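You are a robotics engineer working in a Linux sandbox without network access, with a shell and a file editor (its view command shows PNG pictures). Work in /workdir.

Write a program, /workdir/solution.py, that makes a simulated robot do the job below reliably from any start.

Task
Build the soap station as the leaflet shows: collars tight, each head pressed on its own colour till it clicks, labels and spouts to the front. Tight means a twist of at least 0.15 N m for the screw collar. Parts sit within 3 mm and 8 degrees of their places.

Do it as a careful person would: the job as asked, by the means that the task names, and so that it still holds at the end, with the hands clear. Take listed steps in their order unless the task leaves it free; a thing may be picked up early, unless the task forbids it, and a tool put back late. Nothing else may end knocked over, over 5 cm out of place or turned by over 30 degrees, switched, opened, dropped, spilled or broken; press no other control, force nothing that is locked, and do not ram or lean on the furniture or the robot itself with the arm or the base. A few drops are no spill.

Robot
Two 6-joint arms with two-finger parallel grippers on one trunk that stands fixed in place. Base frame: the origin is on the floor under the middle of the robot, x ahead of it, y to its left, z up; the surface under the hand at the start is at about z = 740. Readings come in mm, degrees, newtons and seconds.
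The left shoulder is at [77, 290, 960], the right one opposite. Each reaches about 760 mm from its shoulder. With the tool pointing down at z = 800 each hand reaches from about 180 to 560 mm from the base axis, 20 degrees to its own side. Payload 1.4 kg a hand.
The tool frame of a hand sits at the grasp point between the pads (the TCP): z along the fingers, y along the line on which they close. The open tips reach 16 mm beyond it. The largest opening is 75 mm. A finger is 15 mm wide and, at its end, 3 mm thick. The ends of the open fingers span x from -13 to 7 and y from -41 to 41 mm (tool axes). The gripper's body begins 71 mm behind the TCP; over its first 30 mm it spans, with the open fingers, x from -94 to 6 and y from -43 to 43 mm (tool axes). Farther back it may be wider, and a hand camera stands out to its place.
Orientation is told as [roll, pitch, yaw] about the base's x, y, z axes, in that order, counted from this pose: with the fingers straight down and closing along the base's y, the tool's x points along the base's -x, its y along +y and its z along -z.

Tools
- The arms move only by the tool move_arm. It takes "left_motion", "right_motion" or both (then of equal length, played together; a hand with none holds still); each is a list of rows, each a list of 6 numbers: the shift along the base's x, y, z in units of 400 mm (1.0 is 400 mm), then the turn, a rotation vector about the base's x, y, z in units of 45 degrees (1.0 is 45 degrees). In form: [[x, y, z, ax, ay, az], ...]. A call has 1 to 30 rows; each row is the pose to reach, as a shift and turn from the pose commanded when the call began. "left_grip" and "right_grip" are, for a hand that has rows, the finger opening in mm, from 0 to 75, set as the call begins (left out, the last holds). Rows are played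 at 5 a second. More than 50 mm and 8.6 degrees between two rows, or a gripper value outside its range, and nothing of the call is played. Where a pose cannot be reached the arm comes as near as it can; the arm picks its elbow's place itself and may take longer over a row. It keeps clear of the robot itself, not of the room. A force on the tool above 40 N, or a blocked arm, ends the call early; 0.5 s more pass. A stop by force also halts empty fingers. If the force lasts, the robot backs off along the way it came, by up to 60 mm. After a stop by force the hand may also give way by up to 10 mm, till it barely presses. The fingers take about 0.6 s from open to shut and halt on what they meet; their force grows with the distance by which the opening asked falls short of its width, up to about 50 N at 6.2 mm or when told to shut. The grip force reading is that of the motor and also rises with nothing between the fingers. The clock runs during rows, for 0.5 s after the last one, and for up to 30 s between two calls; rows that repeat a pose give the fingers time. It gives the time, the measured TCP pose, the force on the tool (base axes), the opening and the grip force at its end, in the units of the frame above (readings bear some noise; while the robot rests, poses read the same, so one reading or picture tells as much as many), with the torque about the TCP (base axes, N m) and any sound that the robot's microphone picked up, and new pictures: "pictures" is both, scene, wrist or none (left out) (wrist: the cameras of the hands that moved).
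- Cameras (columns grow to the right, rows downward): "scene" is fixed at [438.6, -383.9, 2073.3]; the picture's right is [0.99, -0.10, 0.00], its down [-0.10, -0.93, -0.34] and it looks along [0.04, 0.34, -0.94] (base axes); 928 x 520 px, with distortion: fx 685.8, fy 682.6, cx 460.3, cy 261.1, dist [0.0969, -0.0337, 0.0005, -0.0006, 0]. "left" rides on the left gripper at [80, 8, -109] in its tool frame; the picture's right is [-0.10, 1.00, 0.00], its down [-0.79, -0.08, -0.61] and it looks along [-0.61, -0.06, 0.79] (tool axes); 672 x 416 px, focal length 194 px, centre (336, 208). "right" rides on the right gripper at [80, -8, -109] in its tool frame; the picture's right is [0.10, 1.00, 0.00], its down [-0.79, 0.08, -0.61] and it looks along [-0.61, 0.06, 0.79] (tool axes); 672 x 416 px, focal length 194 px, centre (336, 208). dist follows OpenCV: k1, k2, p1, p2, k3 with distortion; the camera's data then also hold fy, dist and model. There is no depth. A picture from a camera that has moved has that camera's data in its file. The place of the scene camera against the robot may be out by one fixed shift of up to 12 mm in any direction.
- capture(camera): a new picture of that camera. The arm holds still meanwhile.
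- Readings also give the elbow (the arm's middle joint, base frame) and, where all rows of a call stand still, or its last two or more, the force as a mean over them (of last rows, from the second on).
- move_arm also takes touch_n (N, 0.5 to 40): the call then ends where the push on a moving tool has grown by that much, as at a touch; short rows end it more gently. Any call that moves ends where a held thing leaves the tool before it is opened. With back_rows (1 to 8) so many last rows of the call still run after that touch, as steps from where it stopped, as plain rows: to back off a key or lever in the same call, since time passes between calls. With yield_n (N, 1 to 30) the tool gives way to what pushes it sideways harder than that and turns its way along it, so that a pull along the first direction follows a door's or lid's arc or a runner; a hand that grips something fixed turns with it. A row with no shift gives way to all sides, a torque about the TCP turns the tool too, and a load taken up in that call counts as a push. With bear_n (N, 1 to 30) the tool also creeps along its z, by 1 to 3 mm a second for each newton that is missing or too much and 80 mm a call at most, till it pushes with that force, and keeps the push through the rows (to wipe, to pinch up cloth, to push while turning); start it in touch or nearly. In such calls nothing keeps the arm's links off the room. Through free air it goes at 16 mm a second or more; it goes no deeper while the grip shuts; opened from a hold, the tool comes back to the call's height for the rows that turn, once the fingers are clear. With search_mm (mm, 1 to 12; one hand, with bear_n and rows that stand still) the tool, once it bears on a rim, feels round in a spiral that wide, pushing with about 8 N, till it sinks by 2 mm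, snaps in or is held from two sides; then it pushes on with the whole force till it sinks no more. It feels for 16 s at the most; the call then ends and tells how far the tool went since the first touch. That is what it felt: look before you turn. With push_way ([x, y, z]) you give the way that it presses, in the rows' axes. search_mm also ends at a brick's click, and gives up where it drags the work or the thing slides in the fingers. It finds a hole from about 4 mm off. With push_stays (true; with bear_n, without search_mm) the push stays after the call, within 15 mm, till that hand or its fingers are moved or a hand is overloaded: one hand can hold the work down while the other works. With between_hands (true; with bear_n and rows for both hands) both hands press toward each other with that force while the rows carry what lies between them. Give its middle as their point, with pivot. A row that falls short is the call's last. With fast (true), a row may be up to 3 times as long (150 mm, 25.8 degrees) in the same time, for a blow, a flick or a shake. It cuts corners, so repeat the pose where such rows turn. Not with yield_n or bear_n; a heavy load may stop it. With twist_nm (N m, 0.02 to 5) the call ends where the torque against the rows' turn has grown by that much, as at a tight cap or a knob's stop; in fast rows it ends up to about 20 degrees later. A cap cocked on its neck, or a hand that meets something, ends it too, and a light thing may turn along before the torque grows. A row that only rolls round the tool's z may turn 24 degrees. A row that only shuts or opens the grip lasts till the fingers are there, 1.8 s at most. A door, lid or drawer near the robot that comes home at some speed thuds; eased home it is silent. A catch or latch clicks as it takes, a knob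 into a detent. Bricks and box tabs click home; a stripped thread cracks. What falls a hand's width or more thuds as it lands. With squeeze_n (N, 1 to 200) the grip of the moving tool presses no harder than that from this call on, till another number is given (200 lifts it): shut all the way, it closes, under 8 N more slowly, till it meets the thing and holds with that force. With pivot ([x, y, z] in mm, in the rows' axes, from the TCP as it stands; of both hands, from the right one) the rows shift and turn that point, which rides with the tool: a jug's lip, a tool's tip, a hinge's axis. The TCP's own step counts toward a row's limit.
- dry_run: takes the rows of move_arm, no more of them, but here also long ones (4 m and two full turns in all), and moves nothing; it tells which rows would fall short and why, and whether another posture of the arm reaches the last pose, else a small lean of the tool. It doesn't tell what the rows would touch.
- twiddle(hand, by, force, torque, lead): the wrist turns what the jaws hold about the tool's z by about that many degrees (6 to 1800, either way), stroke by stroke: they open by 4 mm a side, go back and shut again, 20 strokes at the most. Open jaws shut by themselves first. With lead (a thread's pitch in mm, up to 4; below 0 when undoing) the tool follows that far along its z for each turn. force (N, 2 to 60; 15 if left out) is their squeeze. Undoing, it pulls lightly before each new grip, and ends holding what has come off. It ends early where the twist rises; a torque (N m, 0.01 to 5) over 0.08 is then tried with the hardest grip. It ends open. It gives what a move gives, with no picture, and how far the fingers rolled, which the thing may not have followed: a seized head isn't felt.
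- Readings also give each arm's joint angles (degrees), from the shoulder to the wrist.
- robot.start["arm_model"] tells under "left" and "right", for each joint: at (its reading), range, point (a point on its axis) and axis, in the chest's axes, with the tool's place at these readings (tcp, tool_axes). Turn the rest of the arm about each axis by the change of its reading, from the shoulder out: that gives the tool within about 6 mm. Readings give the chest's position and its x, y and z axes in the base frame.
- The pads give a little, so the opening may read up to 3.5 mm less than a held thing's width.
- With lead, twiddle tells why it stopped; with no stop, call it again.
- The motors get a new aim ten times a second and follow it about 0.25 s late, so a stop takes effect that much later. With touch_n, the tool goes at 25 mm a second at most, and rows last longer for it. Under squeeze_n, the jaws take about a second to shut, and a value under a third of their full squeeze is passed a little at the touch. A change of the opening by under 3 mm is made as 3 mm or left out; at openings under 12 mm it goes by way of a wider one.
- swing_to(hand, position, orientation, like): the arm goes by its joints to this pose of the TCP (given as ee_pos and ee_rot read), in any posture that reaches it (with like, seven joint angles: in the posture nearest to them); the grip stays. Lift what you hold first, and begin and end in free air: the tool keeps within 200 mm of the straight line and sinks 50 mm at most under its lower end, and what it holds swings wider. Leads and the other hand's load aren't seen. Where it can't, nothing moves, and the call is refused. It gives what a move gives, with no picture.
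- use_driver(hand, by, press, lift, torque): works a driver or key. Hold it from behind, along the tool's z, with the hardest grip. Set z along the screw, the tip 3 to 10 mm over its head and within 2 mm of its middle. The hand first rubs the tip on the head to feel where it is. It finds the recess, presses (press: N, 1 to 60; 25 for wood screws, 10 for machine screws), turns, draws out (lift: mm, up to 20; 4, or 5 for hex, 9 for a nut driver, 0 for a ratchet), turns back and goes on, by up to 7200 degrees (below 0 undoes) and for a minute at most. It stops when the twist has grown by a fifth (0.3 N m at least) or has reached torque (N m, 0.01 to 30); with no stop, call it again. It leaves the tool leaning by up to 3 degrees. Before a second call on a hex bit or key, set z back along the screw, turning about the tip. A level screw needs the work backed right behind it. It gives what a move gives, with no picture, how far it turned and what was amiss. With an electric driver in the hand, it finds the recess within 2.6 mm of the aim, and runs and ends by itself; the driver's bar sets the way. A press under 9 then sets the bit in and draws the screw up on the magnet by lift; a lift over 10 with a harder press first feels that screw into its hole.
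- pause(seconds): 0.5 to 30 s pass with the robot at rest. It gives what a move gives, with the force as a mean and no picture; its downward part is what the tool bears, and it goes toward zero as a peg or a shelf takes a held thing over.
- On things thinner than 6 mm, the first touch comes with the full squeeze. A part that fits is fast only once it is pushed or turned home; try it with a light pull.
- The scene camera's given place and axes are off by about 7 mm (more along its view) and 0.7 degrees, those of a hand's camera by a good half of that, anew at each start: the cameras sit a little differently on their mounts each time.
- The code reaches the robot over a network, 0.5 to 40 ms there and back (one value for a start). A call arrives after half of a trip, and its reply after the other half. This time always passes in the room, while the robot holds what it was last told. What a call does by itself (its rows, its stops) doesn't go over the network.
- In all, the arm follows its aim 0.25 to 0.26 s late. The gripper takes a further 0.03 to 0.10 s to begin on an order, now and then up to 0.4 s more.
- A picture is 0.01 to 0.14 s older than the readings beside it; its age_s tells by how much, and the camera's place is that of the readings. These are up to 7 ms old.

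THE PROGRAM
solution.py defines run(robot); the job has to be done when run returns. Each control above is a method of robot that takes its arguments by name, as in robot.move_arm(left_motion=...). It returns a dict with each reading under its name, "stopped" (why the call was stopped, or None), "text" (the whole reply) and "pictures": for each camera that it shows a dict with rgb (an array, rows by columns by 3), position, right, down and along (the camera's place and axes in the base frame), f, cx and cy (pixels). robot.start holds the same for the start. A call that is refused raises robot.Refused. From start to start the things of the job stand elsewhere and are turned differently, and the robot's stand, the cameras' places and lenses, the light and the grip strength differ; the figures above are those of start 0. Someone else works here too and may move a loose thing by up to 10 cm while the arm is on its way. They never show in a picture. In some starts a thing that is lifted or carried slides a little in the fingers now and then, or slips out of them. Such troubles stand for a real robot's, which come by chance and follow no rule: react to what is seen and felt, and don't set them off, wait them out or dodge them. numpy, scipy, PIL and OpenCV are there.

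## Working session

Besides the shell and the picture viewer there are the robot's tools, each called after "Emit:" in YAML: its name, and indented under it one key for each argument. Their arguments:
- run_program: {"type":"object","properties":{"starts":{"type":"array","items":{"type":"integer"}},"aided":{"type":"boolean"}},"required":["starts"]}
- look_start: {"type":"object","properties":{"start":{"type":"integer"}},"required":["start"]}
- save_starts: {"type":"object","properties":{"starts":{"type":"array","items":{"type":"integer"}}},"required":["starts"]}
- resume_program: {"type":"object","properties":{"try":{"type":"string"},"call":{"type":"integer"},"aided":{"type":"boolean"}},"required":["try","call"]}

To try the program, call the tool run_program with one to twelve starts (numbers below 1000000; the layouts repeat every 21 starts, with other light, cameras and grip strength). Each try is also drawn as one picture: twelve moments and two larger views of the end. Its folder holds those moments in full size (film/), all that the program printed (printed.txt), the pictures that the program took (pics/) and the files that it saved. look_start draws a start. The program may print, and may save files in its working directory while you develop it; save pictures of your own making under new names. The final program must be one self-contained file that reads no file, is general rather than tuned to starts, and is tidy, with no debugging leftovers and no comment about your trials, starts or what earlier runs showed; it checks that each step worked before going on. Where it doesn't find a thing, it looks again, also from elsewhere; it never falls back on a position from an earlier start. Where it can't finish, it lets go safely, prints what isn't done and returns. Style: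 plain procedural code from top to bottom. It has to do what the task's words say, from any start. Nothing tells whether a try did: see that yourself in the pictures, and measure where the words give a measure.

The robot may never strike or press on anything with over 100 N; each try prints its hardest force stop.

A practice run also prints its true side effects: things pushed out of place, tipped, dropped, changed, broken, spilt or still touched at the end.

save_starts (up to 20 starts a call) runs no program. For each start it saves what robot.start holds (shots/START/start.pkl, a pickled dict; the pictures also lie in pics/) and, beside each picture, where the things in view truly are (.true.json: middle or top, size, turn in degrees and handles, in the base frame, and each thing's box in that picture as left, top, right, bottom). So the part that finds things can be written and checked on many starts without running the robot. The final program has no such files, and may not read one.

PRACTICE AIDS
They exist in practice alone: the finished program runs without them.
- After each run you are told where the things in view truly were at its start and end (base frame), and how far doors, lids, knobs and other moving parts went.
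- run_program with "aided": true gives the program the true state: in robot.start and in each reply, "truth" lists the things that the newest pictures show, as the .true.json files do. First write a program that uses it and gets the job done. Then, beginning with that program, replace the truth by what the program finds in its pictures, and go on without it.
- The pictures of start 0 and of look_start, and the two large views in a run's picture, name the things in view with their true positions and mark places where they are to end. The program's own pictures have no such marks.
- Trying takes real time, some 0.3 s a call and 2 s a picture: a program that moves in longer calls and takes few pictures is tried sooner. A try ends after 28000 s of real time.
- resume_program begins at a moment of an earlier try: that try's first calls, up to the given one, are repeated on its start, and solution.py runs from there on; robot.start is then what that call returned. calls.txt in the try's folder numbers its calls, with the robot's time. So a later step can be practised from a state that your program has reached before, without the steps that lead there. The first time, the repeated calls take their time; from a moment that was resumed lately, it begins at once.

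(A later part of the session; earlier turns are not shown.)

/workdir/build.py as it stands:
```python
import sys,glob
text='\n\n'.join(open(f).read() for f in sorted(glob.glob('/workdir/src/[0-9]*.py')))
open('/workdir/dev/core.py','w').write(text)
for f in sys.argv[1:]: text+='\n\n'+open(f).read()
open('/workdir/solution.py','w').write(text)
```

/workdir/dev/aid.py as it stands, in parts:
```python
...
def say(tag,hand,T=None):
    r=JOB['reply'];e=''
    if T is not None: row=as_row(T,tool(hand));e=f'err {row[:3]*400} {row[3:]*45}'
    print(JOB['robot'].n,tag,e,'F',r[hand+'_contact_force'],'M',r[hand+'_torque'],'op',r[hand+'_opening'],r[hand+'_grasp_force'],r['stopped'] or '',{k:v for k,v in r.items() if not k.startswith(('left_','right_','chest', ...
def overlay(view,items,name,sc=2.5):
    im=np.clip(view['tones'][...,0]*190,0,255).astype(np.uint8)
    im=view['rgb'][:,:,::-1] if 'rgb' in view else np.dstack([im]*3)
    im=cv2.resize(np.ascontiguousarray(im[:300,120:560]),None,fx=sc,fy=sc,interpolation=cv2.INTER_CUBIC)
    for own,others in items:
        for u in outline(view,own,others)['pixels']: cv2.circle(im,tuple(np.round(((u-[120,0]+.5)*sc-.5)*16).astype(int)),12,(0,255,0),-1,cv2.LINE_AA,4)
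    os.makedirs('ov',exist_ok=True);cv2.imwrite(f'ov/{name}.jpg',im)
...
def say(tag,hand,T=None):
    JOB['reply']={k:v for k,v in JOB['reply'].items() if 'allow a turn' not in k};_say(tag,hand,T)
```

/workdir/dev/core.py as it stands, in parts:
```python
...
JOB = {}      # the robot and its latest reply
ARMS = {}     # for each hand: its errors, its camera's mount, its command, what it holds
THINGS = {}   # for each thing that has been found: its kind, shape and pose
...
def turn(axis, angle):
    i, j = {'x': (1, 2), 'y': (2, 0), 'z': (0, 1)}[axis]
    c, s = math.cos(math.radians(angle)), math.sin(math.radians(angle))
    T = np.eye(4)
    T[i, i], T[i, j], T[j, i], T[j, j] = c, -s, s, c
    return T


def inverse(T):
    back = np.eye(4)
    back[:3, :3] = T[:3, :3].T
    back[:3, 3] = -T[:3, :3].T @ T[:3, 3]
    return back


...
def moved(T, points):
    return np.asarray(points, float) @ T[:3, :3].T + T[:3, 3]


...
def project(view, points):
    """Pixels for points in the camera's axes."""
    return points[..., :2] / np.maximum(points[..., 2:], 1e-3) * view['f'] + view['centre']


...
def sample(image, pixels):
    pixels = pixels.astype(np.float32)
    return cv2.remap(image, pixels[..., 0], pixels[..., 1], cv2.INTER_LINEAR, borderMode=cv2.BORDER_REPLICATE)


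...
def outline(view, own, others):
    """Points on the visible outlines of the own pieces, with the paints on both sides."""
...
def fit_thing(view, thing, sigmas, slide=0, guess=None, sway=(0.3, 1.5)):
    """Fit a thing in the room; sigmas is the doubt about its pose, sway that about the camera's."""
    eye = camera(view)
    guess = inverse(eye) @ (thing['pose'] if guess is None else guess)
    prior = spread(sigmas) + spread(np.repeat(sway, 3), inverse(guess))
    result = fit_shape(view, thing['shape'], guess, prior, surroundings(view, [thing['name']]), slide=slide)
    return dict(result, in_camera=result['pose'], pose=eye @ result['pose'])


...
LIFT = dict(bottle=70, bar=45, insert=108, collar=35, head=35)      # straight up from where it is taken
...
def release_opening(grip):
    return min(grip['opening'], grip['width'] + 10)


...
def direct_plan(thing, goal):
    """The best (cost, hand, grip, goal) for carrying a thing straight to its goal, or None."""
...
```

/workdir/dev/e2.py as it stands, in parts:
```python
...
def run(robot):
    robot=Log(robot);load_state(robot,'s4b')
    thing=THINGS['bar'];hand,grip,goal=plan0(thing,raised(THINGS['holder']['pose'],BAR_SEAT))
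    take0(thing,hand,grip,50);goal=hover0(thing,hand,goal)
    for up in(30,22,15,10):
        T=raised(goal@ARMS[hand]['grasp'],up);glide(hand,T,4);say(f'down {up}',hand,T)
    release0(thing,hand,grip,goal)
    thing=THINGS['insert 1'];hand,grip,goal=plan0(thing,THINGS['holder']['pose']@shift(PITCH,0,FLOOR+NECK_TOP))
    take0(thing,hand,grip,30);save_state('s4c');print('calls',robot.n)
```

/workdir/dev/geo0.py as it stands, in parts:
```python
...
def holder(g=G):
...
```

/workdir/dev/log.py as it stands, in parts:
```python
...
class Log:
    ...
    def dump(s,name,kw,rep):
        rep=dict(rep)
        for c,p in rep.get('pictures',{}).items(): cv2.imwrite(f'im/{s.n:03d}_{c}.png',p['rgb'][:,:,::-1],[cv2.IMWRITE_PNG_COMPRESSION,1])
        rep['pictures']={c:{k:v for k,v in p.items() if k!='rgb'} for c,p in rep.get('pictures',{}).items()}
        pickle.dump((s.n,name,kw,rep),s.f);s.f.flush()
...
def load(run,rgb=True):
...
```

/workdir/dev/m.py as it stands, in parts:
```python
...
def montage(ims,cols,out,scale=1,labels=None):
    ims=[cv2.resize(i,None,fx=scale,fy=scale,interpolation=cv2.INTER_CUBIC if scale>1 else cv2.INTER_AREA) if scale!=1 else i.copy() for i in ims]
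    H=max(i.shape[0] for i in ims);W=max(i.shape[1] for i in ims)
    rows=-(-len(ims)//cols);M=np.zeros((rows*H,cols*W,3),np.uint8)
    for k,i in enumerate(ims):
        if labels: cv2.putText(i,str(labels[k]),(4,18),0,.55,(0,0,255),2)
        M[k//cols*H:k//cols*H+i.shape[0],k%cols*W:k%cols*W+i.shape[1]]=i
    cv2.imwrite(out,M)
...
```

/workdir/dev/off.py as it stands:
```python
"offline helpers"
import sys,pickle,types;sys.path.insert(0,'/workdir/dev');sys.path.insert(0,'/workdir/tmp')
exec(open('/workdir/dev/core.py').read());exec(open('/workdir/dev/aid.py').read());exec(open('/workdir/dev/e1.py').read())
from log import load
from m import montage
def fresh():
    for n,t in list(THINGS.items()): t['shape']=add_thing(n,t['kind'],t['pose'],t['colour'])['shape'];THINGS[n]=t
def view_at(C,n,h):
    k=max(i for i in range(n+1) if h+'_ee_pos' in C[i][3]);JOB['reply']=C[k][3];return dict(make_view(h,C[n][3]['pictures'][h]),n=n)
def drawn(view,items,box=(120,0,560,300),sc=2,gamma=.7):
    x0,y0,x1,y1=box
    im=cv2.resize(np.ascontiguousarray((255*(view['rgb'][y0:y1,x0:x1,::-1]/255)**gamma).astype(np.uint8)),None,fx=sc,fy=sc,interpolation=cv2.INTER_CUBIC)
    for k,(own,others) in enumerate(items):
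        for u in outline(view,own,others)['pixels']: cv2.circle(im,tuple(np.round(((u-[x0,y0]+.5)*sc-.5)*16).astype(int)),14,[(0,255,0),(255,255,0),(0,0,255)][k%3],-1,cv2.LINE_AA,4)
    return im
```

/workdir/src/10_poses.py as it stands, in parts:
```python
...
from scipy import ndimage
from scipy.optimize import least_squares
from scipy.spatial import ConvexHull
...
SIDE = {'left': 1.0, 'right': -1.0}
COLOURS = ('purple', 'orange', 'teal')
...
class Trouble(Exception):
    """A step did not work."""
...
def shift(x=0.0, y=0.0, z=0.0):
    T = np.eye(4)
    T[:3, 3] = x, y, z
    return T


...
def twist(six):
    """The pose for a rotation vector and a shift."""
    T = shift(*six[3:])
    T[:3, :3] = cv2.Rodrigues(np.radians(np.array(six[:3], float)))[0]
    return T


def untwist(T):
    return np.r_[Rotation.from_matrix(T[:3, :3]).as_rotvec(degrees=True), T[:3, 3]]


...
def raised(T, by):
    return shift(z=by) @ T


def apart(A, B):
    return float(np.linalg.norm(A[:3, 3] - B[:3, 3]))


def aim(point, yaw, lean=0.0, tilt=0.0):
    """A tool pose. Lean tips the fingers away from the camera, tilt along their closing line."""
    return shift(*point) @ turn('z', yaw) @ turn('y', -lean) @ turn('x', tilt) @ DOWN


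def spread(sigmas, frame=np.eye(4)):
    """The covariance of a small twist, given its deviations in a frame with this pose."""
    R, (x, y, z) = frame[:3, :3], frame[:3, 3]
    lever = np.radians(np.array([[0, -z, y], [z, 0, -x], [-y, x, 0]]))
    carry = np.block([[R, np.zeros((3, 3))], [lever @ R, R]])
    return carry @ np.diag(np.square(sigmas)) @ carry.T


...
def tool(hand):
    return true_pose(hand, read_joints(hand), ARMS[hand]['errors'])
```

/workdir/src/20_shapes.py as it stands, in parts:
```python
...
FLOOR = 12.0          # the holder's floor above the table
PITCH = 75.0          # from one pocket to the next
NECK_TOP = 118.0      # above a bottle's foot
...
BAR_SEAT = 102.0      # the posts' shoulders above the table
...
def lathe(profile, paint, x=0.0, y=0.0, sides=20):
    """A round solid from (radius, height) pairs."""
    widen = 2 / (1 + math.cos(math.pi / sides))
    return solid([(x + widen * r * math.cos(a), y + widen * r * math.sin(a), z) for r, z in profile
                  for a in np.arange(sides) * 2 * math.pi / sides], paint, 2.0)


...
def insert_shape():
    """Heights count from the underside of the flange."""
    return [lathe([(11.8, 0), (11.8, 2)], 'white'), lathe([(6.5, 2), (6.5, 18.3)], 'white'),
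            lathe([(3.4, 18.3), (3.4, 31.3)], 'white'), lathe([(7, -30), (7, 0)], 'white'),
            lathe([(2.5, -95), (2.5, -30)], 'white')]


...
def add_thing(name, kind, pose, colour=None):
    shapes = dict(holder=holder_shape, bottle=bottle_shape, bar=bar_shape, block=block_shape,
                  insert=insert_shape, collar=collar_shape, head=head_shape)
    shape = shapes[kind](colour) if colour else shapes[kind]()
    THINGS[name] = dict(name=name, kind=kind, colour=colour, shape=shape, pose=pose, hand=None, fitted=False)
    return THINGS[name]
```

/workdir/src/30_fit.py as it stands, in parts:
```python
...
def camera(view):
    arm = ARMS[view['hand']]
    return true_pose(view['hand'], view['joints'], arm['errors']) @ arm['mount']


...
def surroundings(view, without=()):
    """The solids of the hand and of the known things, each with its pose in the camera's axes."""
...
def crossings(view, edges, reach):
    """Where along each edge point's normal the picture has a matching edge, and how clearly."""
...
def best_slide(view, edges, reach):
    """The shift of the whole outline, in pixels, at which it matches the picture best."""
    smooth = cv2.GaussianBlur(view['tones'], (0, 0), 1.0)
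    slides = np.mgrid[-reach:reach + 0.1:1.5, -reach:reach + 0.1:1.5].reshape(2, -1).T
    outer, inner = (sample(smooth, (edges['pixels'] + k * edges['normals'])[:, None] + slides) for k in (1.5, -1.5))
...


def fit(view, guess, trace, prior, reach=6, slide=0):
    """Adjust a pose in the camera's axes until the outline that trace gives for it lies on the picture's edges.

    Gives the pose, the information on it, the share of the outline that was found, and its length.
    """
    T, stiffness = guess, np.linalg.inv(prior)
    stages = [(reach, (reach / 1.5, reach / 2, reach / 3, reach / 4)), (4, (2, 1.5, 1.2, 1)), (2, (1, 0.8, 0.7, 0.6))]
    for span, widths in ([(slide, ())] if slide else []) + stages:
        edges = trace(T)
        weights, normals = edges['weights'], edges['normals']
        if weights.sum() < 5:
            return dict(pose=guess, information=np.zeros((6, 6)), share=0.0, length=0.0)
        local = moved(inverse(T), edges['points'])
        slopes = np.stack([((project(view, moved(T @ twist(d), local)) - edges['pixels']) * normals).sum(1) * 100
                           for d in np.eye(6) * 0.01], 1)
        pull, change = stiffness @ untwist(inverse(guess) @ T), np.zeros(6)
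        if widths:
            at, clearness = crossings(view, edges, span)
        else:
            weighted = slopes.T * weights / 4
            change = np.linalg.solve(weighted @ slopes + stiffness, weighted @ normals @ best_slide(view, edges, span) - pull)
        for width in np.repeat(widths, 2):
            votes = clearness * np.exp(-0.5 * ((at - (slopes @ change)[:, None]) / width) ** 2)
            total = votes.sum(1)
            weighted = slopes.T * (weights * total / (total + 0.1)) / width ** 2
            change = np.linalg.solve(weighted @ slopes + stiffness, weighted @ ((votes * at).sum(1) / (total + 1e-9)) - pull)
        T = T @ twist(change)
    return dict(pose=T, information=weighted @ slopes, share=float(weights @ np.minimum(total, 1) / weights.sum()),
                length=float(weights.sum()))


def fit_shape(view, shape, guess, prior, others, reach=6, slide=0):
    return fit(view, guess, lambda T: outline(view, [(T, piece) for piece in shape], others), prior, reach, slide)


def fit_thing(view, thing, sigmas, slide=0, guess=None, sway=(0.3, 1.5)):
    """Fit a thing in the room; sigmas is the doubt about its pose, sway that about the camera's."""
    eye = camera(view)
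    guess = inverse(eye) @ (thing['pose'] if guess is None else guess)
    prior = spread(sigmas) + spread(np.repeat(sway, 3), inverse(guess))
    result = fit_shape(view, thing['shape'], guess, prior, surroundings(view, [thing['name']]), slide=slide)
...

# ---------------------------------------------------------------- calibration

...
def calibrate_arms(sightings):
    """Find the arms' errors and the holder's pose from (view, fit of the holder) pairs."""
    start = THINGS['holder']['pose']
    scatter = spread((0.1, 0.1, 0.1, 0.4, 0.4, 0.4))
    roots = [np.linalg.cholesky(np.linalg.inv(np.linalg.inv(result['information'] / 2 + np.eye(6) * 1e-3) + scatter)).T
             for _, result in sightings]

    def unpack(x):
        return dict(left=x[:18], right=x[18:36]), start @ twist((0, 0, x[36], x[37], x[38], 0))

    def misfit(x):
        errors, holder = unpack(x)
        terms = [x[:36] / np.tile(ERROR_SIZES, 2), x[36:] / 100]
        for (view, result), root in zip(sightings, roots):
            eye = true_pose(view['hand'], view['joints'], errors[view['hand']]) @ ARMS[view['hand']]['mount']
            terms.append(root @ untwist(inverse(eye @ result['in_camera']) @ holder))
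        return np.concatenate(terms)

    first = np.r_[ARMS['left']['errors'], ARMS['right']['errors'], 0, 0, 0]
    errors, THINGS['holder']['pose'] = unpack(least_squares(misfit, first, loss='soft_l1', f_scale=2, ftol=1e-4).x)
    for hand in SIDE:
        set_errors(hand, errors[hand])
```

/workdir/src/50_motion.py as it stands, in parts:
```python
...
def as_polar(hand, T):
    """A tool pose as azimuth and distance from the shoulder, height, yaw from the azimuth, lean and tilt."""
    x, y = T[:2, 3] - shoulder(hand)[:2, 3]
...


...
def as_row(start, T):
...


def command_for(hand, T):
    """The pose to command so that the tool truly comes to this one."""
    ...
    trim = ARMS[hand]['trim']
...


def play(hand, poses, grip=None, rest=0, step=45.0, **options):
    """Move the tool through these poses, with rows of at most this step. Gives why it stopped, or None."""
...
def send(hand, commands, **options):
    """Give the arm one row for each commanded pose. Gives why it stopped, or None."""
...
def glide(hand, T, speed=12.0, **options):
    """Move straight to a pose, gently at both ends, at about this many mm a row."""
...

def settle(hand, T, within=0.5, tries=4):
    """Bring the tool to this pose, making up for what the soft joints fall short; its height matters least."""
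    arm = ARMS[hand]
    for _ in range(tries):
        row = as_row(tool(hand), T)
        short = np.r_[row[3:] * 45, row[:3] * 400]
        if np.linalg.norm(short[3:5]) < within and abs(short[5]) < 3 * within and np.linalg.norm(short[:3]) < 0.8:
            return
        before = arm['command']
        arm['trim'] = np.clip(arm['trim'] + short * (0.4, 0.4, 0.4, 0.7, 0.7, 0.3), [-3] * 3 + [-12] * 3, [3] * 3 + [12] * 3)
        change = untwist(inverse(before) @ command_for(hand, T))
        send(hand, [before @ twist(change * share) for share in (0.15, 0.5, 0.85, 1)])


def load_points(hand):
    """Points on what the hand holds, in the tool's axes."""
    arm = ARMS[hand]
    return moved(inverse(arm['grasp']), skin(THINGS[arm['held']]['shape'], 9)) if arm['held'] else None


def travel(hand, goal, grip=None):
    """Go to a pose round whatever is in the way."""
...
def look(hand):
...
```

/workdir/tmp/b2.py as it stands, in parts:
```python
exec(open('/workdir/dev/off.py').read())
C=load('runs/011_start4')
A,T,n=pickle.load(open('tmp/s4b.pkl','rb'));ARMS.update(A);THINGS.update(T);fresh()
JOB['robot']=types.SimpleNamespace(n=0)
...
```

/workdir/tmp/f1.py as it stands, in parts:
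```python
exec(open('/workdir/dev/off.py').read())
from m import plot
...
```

View /workdir/tmp/a.png

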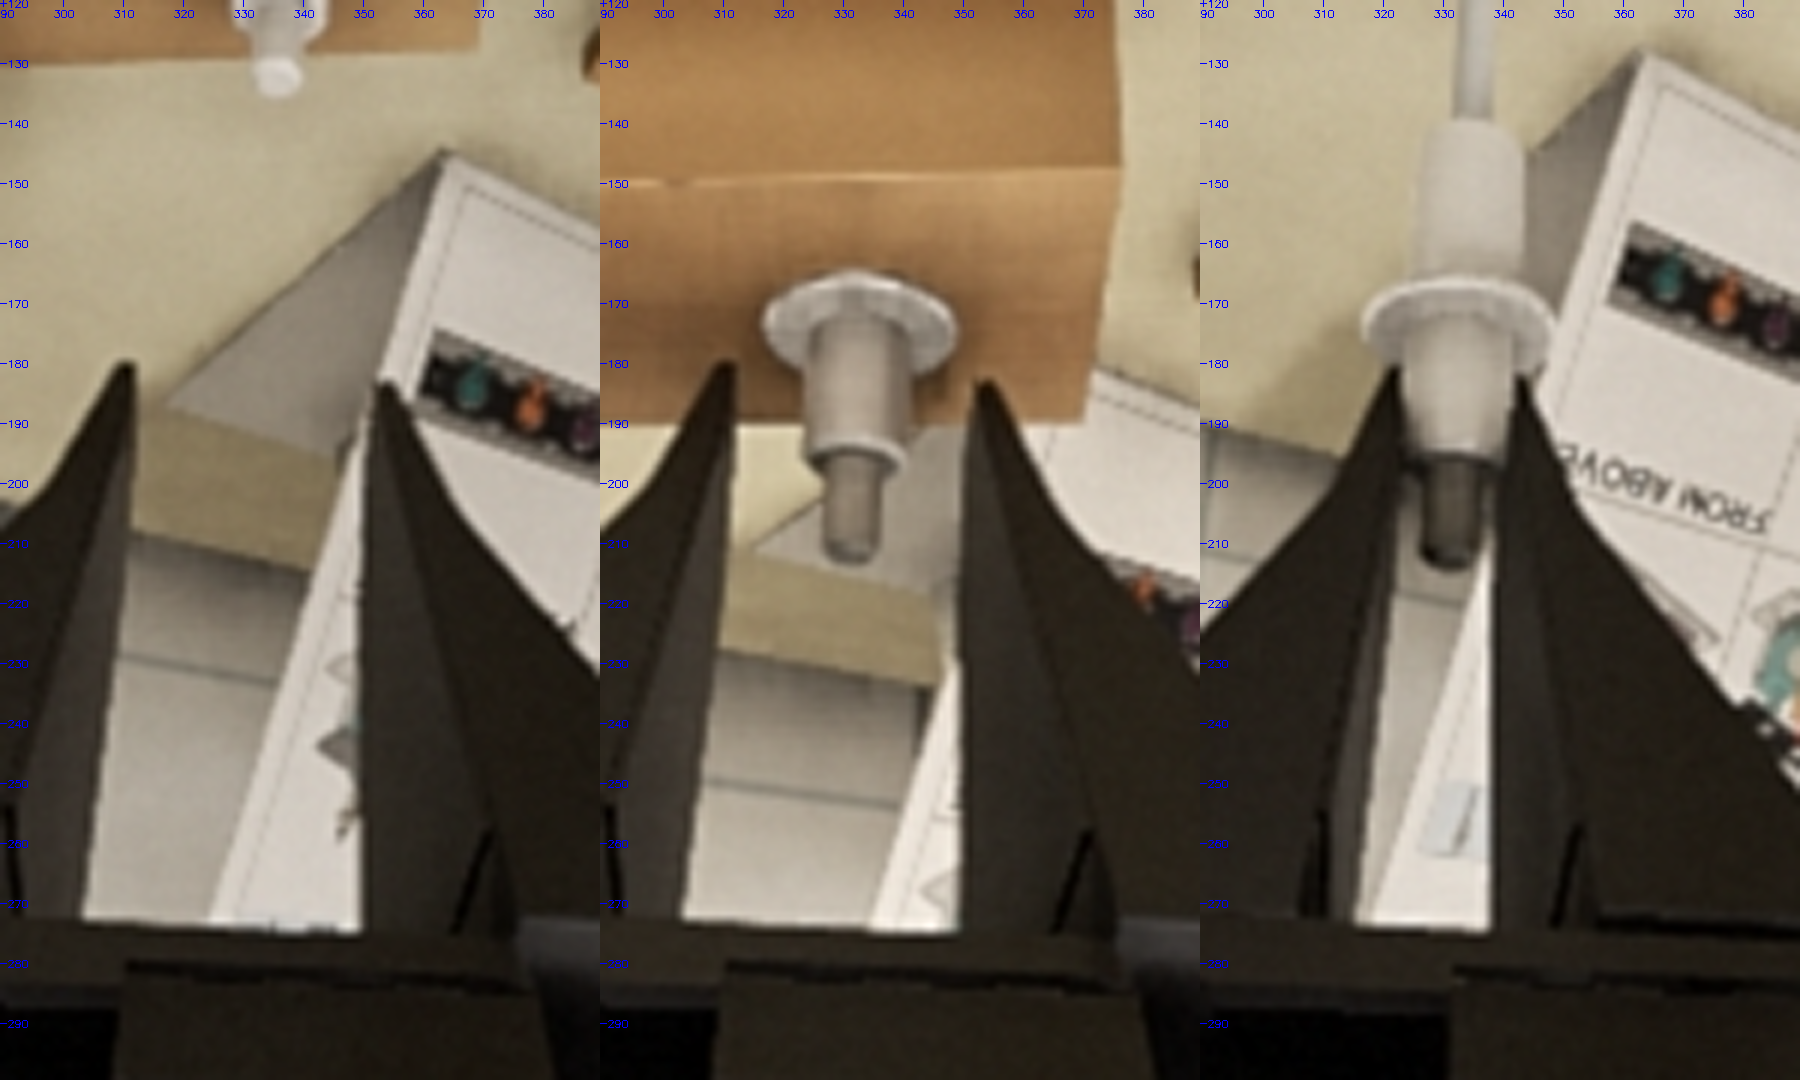

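```bash
cd /workdir; cat > tmp/b3.py <<'E'
exec(open('/workdir/dev/off.py').read())
C=load('runs/011_start4')
A,T,n=pickle.load(open('tmp/s4b.pkl','rb'));ARMS.update(A);THINGS.update(T);fresh()
JOB['robot']=types.SimpleNamespace(n=0)
th=THINGS['insert 1']
for n in (31,33):
    v=view_at(C,n,'right');res=fit_thing(v,th,(.2,.2,.1,5,5,.3),slide=10);print(res['pose'][:3,3],res['share'],inverse(res['in_camera'])[:3,3])
    rb=fit_thing(v,THINGS['block'],(.2,.2,3,5,5,.3),slide=10);print('block',rb['pose'][:3,3],rb['share'])
P=res['in_camera']
ims=[]
for n in (33,40):
    v=view_at(C,n,'right')
    e=inverse(P)[:3,3];a=math.degrees(math.atan2(e[1],e[0]));Q=P@turn('z',a)
    S=10
    Z,Y=np.meshgrid(np.arange(-110,40,1/S),np.arange(-20,20,1/S))
    im=sample(np.ascontiguousarray(v['rgb'][:,:,::-1]),project(v,moved(Q,np.dstack([Z*0,Y,Z]))))
    for z in range(-110,40,10): cv2.line(im,((z+110)*S,0),((z+110)*S,30),(255,0,0));cv2.putText(im,str(z),((z+110)*S,45),0,.5,(255,0,0))
    own=[(P,p) for p in th['shape']]
    for pt in outline(v,own,[])['points']:
        d=moved(inverse(Q),pt);c=inverse(Q)[:3,3];t=c[0]/(c[0]-d[0]);u=c+(d-c)*t
        cv2.circle(im,(int((u[2]+110)*S),int((u[1]+20)*S)),2,(0,255,0),-1)
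    ims.append(im)
montage(ims,1,'tmp/a.png')
E
python tmp/b3.py
```

```text
[ 520.2 -128.2  840.2] 0.8596929110149586 [ -15.8 -122.1  148.9]
block [ 553.4 -178.7  740.1] 0.755706012166652
[ 519.8 -126.4  840.3] 0.7438415518205617 [ -16.2 -126.9   80.7]
block [ 552.9 -177.   740.1] 0.7890439282213104
```

View /workdir/tmp/a.png

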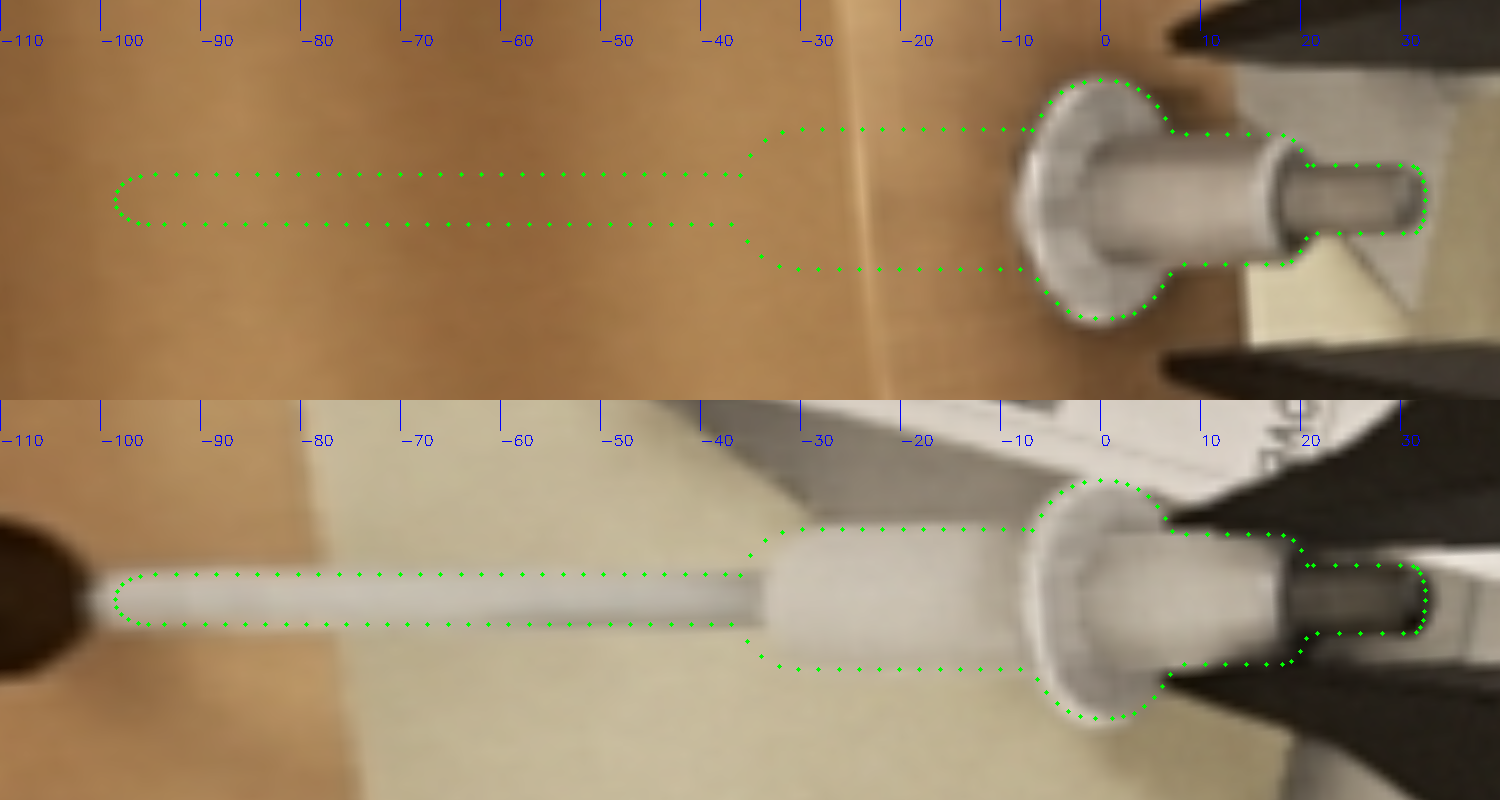

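```bash
cd /workdir; python - <<'E'
s=open('src/20_shapes.py').read()
s=s.replace("""    return [lathe([(11.8, 0), (11.8, 2)], 'white'), lathe([(6.5, 2), (6.5, 18.3)], 'white'),
            lathe([(3.4, 18.3), (3.4, 31.3)], 'white'), lathe([(7, -30), (7, 0)], 'white'),
            lathe([(2.5, -95), (2.5, -30)], 'white')]""","""    return [lathe([(12.1, 0), (12.1, 2)], 'white'), lathe([(6.5, 2), (6.5, 18.7)], 'white'),
            lathe([(3.4, 18.7), (3.4, 32)], 'white'), lathe([(7.2, -28), (7.2, 0)], 'white'),
            lathe([(2.8, -95), (2.8, -28)], 'white')]""")
s=s.replace("pose=pose, hand=None, fitted=False)","pose=pose, hand=None, seat=None)")
open('src/20_shapes.py','w').write(s)
s=open('src/30_fit.py').read()
a=s.index('def fit(view');b=s.index('# ---------------------------------------------------------------- calibration')
s=s[:a]+'''def fit(view, guess, trace, prior, reach=6, slide=0):
    """Adjust a pose in the camera's axes until the outline that trace gives for it lies on the picture's edges.

    Gives the pose, the information on it, the doubt that is left, the share of the outline that was
    found, and its length. A seventh unknown takes up how much blur and sharpening widen the outline.
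    """
    T, stiffness, change = guess, np.linalg.inv(block_diag(prior, 0.15 ** 2)), np.zeros(7)
    stages = [(reach, (reach / 1.5, reach / 2, reach / 3, reach / 4)), (4, (2, 1.5, 1.2, 1)), (2, (1, 0.8, 0.7, 0.6))]
    for span, widths in ([(slide, ())] if slide else []) + stages:
        edges = trace(T)
        weights, normals = edges['weights'], edges['normals']
        if weights.sum() < 5:
            return dict(pose=guess, information=np.zeros((6, 6)), doubt=prior, share=0.0, length=0.0)
        local = moved(inverse(T), edges['points'])
        slopes = np.stack([((project(view, moved(T @ twist(d), local)) - edges['pixels']) * normals).sum(1) * 100
                           for d in np.eye(6) * 0.01] + [np.ones(len(local))], 1)
        pull, change[:6] = stiffness[:, :6] @ untwist(inverse(guess) @ T), 0
        if widths:
            at, clearness = crossings(view, edges, span)
        else:
            weighted = slopes.T * weights / 4
            change = np.linalg.solve(weighted @ slopes + stiffness, weighted @ normals @ best_slide(view, edges, span) - pull)
        for width in np.repeat(widths, 2):
            votes = clearness * np.exp(-0.5 * ((at - (slopes @ change)[:, None]) / width) ** 2)
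            total = votes.sum(1)
            weighted = slopes.T * (weights * total / (total + 0.1)) / (2 * width ** 2)
            change = np.linalg.solve(weighted @ slopes + stiffness, weighted @ ((votes * at).sum(1) / (total + 1e-9)) - pull)
        T = T @ twist(change[:6])
    doubt = np.linalg.inv(weighted @ slopes + stiffness)[:6, :6]
    return dict(pose=T, information=np.linalg.inv(doubt) - stiffness[:6, :6], doubt=doubt, length=float(weights.sum()),
                share=float(weights @ np.minimum(total, 1) / weights.sum()))


def fit_things(view, members, guess, doubt, slide=0, sway=(0.15, 0.4)):
    """Fit a rigid group of (thing, pose in the group) in the room; sway is the doubt about the camera's pose."""
    eye = camera(view)
    guess = inverse(eye) @ guess
    others = surroundings(view, [thing['name'] for thing, _ in members])

    def trace(T):
        return outline(view, [(T @ place, piece) for thing, place in members for piece in thing['shape']], others)

    result = fit(view, guess, trace, doubt + spread(np.repeat(sway, 3), inverse(guess)), slide=slide)
    return dict(result, in_camera=result['pose'], pose=eye @ result['pose'])


def fit_thing(view, thing, doubt, guess=None, **options):
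    return fit_things(view, [(thing, np.eye(4))], thing['pose'] if guess is None else guess, doubt, **options)


'''+s[b:]
s=s.replace("np.linalg.inv(result['information'] / 2 + np.eye(6) * 1e-3)","np.linalg.inv(result['information'] + np.eye(6) * 1e-3)")
open('src/30_fit.py','w').write(s)
s=open('src/10_poses.py').read()
s=s.replace("from scipy.optimize","from scipy.linalg import block_diag\nfrom scipy.optimize")
open('src/10_poses.py','w').write(s)
s=open('src/50_motion.py').read()
a=s.index('def settle(');b=s.index('def load_points')
s=s[:a]+'''def shortfall(hand, T):
    """The turn and shift, in the room's axes, that the tool lacks to this pose."""
    row = as_row(tool(hand), T)
    return np.r_[row[3:] * 45, row[:3] * 400]


def nudge(hand, T, **options):
    """A short, gentle move."""
    before = ARMS[hand]['command']
    change = untwist(inverse(before) @ command_for(hand, T))
    return send(hand, [before @ twist(change * share) for share in (0.15, 0.5, 0.85, 1)], **options)


def steer(hand, T):
    """Make up for what the soft joints fall short of this pose, in the moves to come."""
    limit = np.repeat((3.0, 12.0), 3)
    ARMS[hand]['trim'] = np.clip(ARMS[hand]['trim'] + shortfall(hand, T) * (0.4, 0.4, 0.4, 0.7, 0.7, 0.4), -limit, limit)


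def descend(hand, T, within=0.5):
    """Come down to this pose in short steps, steering on the way, so that friction keeps its direction."""
    glide(hand, raised(T, 9))
    for heights in ((9, 6, 3, 0), (6, 3, 0), (6, 3, 0)):
        for high, low in zip(heights, heights[1:]):
            steer(hand, raised(T, high))
            nudge(hand, raised(T, low))
        short = shortfall(hand, T)
        if np.linalg.norm(short[3:5]) < within and abs(short[5]) < 3 * within:
            return
        steer(hand, T)
        nudge(hand, raised(T, 10))
        nudge(hand, raised(T, 6))
    nudge(hand, T)


'''+s[b:]
open('src/50_motion.py','w').write(s)
E
cat > src/70_job.py <<'E'
# ---------------------------------------------------------------- taking and putting

SQUEEZE = dict(bottle=25, bar=50, insert=30, collar=35, head=35)


def station():
    """The holder and what has been fitted to it, each with its pose on the holder."""
    return [(THINGS['holder'], np.eye(4))] + [(thing, thing['seat']) for thing in THINGS.values() if thing['seat'] is not None]


def see_loose(hand, thing, doubt, slide=0):
    """Correct the pose of a loose thing by a new picture. Gives the doubt that is left."""
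    result = fit_thing(look(hand), thing, doubt, slide=slide)
    if result['share'] < 0.4:
        raise Trouble(f"the {thing['name']} is not where it was")
    thing['pose'] = result['pose']
    return result['doubt']


def see_held(view):
    """Correct the grasp of the held thing by a picture."""
    arm = ARMS[view['hand']]
    thing = THINGS[view['held']]
    pose = camera(view) @ inverse(arm['grasp'] @ arm['mount'])
    result = fit_thing(view, thing, arm['doubt'] + spread((0.2, 0.4, 0.2, 0.3, 0.2, 0.3), arm['grasp']), pose, sway=(0, 0))
    arm.update(grasp=inverse(arm['mount'] @ result['in_camera']), doubt=result['doubt'])
    view['grasp'] = arm['grasp']
    return result


def take(hand, thing, grip):
    arm, lift = ARMS[hand], LIFT[thing['kind']]
    travel(hand, raised(thing['pose'] @ grip['pose'], min(lift, 70)), grip['opening'])
    doubt = see_loose(hand, thing, spread((0.2, 0.2, 3, 5, 5, 1.5)), slide=10)
    descend(hand, thing['pose'] @ grip['pose'], 1.0)
    doubt = see_loose(hand, thing, doubt)
    play(hand, [], grip=0, rest=6, squeeze_n=SQUEEZE[thing['kind']])
    arm.update(held=thing['name'], grasp=inverse(thing['pose']) @ tool(hand), doubt=doubt + spread((0.5, 0.5, 2, 1.5, 1.5, 0.1)))
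    thing['hand'] = hand
    see_held(look(hand))
    glide(hand, raised(tool(hand), lift))
E
cat > dev/e1.py <<'E'
SURVEY=[((300,200,1000),-25,10),((330,330,1000),15,25),((280,420,980),20,0),((370,300,960),-80,10),((400,150,980),-20,30),((340,130,950),10,-5),((400,140,940),-70,-5)]
def pieces_of(thing,T): return [(T,p) for p in thing['shape']]
def fresh():
    for n,t in list(THINGS.items()):
        t['shape']=add_thing(n,t['kind'],t['pose'],t['colour'])['shape'];THINGS[n]=t;t.setdefault('seat',None)
def save_state(name):
    import pickle;pickle.dump((ARMS,THINGS,JOB['robot'].n),open('/workdir/tmp/'+name+'.pkl','wb'))
def load_state(robot,name):
    import pickle;A,T,n=pickle.load(open('/workdir/tmp/'+name+'.pkl','rb'));ARMS.update(A);THINGS.update(T);JOB.update(robot=robot,reply=robot.start);fresh()
_fit_things=fit_things
VERBOSE=[True]
def fit_things(view,members,guess,doubt,**o):
    r=_fit_things(view,members,guess,doubt,**o)
    if VERBOSE[0]:
        names=[t['name'] for t,_ in members]
        print('   ',view.get('n'),'fit',names[0],len(names),round(r['share'],2),round(r['length']),untwist(inverse(guess)@r['pose']),'sd',np.sqrt(np.diag(r['doubt'])),flush=True)
        view.setdefault('items',[]).append(([(r['in_camera']@P,p) for t,P in members for p in t['shape']],surroundings(view,names)))
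        overlay(view,view['items'],f"{view['n']:03d}")
    return r
def plan0(thing,goal):
    cost,hand,grip,goal=direct_plan(thing,goal);print(thing['name'],hand,round(cost,1),grip['width'],as_polar(hand,thing['pose']@grip['pose']),as_polar(hand,goal@grip['pose']))
    for h in SIDE:
        P=aim((260,500*SIDE[h],980),20*SIDE[h])
        if h!=hand and apart(tool(h),P)>30: travel(h,P)
    return hand,grip,goal
E
sed -i '/^def fresh/,+1d' dev/off.py
python - <<'E'
s=open('/workdir/dev/aid.py').read()
s=s.replace("    for own,others in items:\n","    for k,(own,others) in enumerate(items):\n").replace("12,(0,255,0),-1","12,[(0,255,0),(255,255,0),(0,0,255)][k%3],-1")
open('/workdir/dev/aid.py','w').write(s)
E
cat > dev/e2.py <<'E'
_nudge=nudge
def nudge(hand,T,**o):
    r=_nudge(hand,T,**o);say('  nudge',hand,T);return r
def run(robot):
    robot=Log(robot);load_state(robot,'s4b');H=THINGS['holder']['pose']
    for c in COLOURS: t=THINGS[c+' bottle'];t['seat']=inverse(H)@t['pose']
    thing=THINGS['bar'];hand,grip,goal=plan0(thing,raised(H,BAR_SEAT));arm=ARMS[hand];seat=inverse(H)@goal
    take(hand,thing,grip);say('taken',hand)
    doubt=spread((.3,.3,.5,2,2,1.5));S=H
    for off in (-40,40):
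        T=raised(S@seat@shift(y=off)@arm['grasp'],42)
        (travel if off<0 else glide)(hand,T);say('hover',hand,T)
        v=look(hand);see_held(v);r=fit_things(v,station(),S,doubt);S,doubt=r['pose'],r['doubt']
        for c in COLOURS:
            t=THINGS[c+' bottle'];fit_thing(v,t,spread((.3,.3,1,1,1,.1)),S@t['seat'],sway=(0,0))
    T=S@seat@arm['grasp'];glide(hand,raised(T,42));descend(hand,raised(T,31))
    for up in(26,21,16,11,6): nudge(hand,raised(T,up))
    if -shortfall(hand,T)[5]>15: return
    play(hand,[],grip=release_opening(grip),rest=3);say('open',hand,T)
    arm.update(held=None,grasp=None);thing.update(hand=None,pose=goal)
    glide(hand,raised(T,70));v=look(hand);r=fit_things(v,station(),S,doubt);r=fit_thing(v,thing,spread((1,2,1,2,2,4)),r['pose']@seat,sway=(0,0))
    thing['seat']=seat
    thing=THINGS['insert 1'];hand,grip,goal=plan0(thing,H@shift(PITCH,0,FLOOR+NECK_TOP));arm=ARMS[hand];seat=inverse(H)@goal
    take(hand,thing,grip);say('taken',hand)
    doubt=spread((.3,.3,.5,2,2,1.5));S=H
    for up in (104,45):
        T=raised(S@seat@arm['grasp'],up)
        (travel if up>100 else glide)(hand,T);say('hover',hand,T)
        v=look(hand);see_held(v);r=fit_things(v,station(),S,doubt);S,doubt=r['pose'],r['doubt']
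        t=THINGS['teal bottle'];r=fit_thing(v,t,spread((.3,.3,1,1,1,.1)),S@t['seat'],sway=(0,0))
        top=(inverse(S)@r['pose']@shift(z=NECK_TOP))[:3,3];seat[:2,3]=top[:2];print(top)
        if up>100: T=raised(S@seat@arm['grasp'],up);glide(hand,T)
    T=S@seat@arm['grasp'];descend(hand,raised(T,32))
    for up in(27,22,17,10,3,-2): nudge(hand,raised(T,up))
    save_state('s4d');print('calls',robot.n)
E
python build.py dev/aid.py dev/e1.py dev/e2.py; tail -3 runs/010_start4/calls.txt
```

```text
104 146.9 s move_arm
105 148.5 s move_arm
106 148.5 s capture
```

Emit:
resume_program:
  try: "runs/010_start4"
  call: 106

```text
start 4: the program ran to its end; ended at 242 s after 65 calls; force stops 0; side effects: station pump is still touched; picture: runs/012_start4/film.png
truly, at the start (base frame, mm): soap station holder middle [395.0, 94.0, 799.0], turned -92.0 degrees; locking bar middle [547.0, 98.0, 757.0], turned -81.0 degrees; soap bottle middle [538.0, 466.0, 799.0], turned 133.0 degrees; pump insert middle [524.0, -126.0, 808.0], turned -57.0 degrees; lotion bottle middle [527.0, 282.0, 799.0], turned -61.0 degrees; pump insert middle [557.0, -177.0, 808.0], turned -57.0 degrees; gel bottle middle [474.0, 374.0, 799.0], turned -7.0 degrees; pump insert middle [589.0, -227.0, 808.0], turned -57.0 degrees; screw collar middle [295.0, -79.0, 749.0], turned 115.0 degrees; pump head middle [390.0, 293.0, 749.0], turned -96.0 degrees; screw collar middle [441.0, -153.0, 749.0], turned -5.0 degrees; pump head middle [293.0, 258.0, 749.0], turned -52.0 degrees; screw collar middle [264.0, -256.0, 749.0], turned 72.0 degrees; pump head middle [395.0, 569.0, 749.0], turned -65.0 degrees; bar rest middle [547.0, 98.0, 746.0], turned -81.0 degrees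; pump holder middle [557.0, -177.0, 790.0], turned -57.0 degrees
truly, at the end (base frame, mm): soap station holder middle [395.0, 94.0, 799.0], turned -92.0 degrees; locking bar middle [395.0, 95.0, 848.0], turned -93.0 degrees; soap bottle middle [399.0, 169.0, 811.0], turned -93.0 degrees; pump insert middle [389.0, 20.0, 842.0], turned -53.0 degrees; lotion bottle middle [394.0, 94.0, 811.0], turned -92.0 degrees; pump insert middle [557.0, -177.0, 808.0], turned -57.0 degrees; gel bottle middle [391.0, 20.0, 811.0], turned -92.0 degrees; pump insert middle [589.0, -227.0, 808.0], turned -57.0 degrees; screw collar middle [295.0, -79.0, 749.0], turned 115.0 degrees; pump head middle [390.0, 293.0, 749.0], turned -96.0 degrees; screw collar middle [441.0, -153.0, 749.0], turned -5.0 degrees; pump head middle [293.0, 258.0, 749.0], turned -52.0 degrees; screw collar middle [264.0, -256.0, 749.0], turned 72.0 degrees; pump head middle [395.0, 569.0, 749.0], turned -65.0 degrees; bar rest middle [547.0, 98.0, 746.0], turned -81.0 degrees; pump holder middle [557.0, -177.0, 790.0], turned -57.0 degrees
29.4 0.0  
42   nudge err [-0.2  0.8  0.5] [-0.2 -0.1 -0.1] F [-4.2, -2.2, -0.2] M [0.02, 0.04, 0.04] op 29.4 0.1  
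    43 fit insert 1 1 0.73 48 [ 0.1  0.1  0.2 -1.5  1.4  0.2] sd [0.3 0.3 2.8 0.2 1.  0.6]
    45 fit insert 1 1 0.8 26 [ 0.   0.1  0.2  1.   1.  -0.5] sd [0.7 0.5 3.4 0.3 0.9 0.6]
46 taken  F [-1.2, 0.0, 0.1] M [0.01, -0.04, 0.05] op 11.8 30.0  
47 hover err [ 2.  -0.9 -2.2] [ 0.  -0.   0.2] F [4.4, 3.9, 2.2] M [0.05, -0.02, 0.08] op 11.8 30.0  
    48 fit insert 1 1 0.6 76 [-0.5 -0.2 -0.2  0.1  0.3 -0.5] sd [0.4 0.2 3.3 0.2 0.8 0.5]
    48 fit holder 5 0.47 584 [ 0.1 -0.1 -0.4 -0.6 -0.5  0.5] sd [0.1 0.1 0.1 0.2 0.1 0.3]
    48 fit teal bottle 1 0.62 74 [ 0.5  0.3 -0.4  0.1 -1.2 -0. ] sd [0.2 0.2 0.5 0.4 0.3 0.1]
[ 75.7  -0.6 129.1]
50 hover err [-0.8 -1.2 -0.6] [-0.2  0.4  0.1] F [1.6, 1.8, 1.4] M [-0.03, 0.06, 0.04] op 11.8 29.9  
    51 fit insert 1 1 0.63 45 [-0.  -0.1  0.4  0.   0.3 -0.4] sd [0.5 0.2 3.2 0.2 0.7 0.5]
    51 fit holder 5 0.45 722 [ 0.  -0.1  0.2 -0.6 -1.4 -0.2] sd [0.1 0.1 0.  0.1 0.1 0.2]
    51 fit teal bottle 1 0.56 87 [ 0.7  0.4 -0.2 -0.2 -1.  -0. ] sd [0.2 0.2 0.4 0.4 0.3 0.1]
[ 75.6  -0.8 129. ]
53   nudge err [-0.6 -0.5  0.1] [-0.2  0.4  0.3] F [-2.3, -2.6, 0.0] M [-0.02, 0.02, 0.02] op 11.8 29.0  
54   nudge err [-0.1  0.   0.3] [-0.2 -0.1 -0. ] F [2.3, 1.7, 2.0] M [-0.03, 0.06, 0.0] op 11.8 29.6  
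55   nudge err [0.7 0.3 0.2] [-0.2 -0.2 -0.1] F [-0.5, -0.6, 0.8] M [-0.05, 0.07, 0.01] op 11.8 29.6  
56   nudge err [ 1.3  1.9 -1.9] [-0.1 -0.2 -0.1] F [2.4, 2.9, -1.7] M [0.05, -0.03, 0.07] op 11.8 29.6  
57   nudge err [-0.3 -0.4 -2.3] [-0.4  0.1 -0.1] F [4.4, 4.2, 0.0] M [-0.04, 0.05, 0.0] op 11.8 29.8  
58   nudge err [-0.1 -0.5 -1.6] [ 0.2  0.1 -0.1] F [3.1, 4.0, 0.0] M [-0.08, 0.03, -0.01] op 11.8 29.6  
59   nudge err [ 0.3 -0.1  0.8] [0.3 0.  0. ] F [1.6, 2.3, 0.8] M [-0.02, 0.03, -0.02] op 11.8 29.7  
60   nudge err [0.7 0.2 1.9] [ 0.3 -0.1  0. ] F [0.0, 0.7, 1.1] M [-0.03, 0.01, 0.0] op 11.8 29.9  
61   nudge err [0.6 0.7 2.3] [ 0.3 -0.1  0. ] F [-0.2, 0.2, 2.1] M [-0.04, 0.06, -0.02] op 11.8 29.8  
62   nudge err [2.1 2.1 2.5] [ 0.4 -0.2  0. ] F [0.1, -1.2, 1.7] M [-0.03, -0.01, 0.01] op 11.8 29.5  
63   nudge err [1.5 1.2 1.9] [ 0.3 -0.2 -0. ] F [0.2, 0.3, 1.6] M [0.0, 0.03, 0.0] op 11.8 29.6  
64   nudge err [1.2 1.4 2. ] [ 0.3 -0.2  0.1] F [-1.1, 0.4, 1.7] M [-0.07, 0.05, 0.01] op 11.8 30.2  
65   nudge err [0.6 1.2 1.8] [ 0.4 -0.3  0.1] F [-0.1, 0.0, 1.7] M [-0.08, 0.02, 0.03] op 11.8 30.2  
calls 65
```

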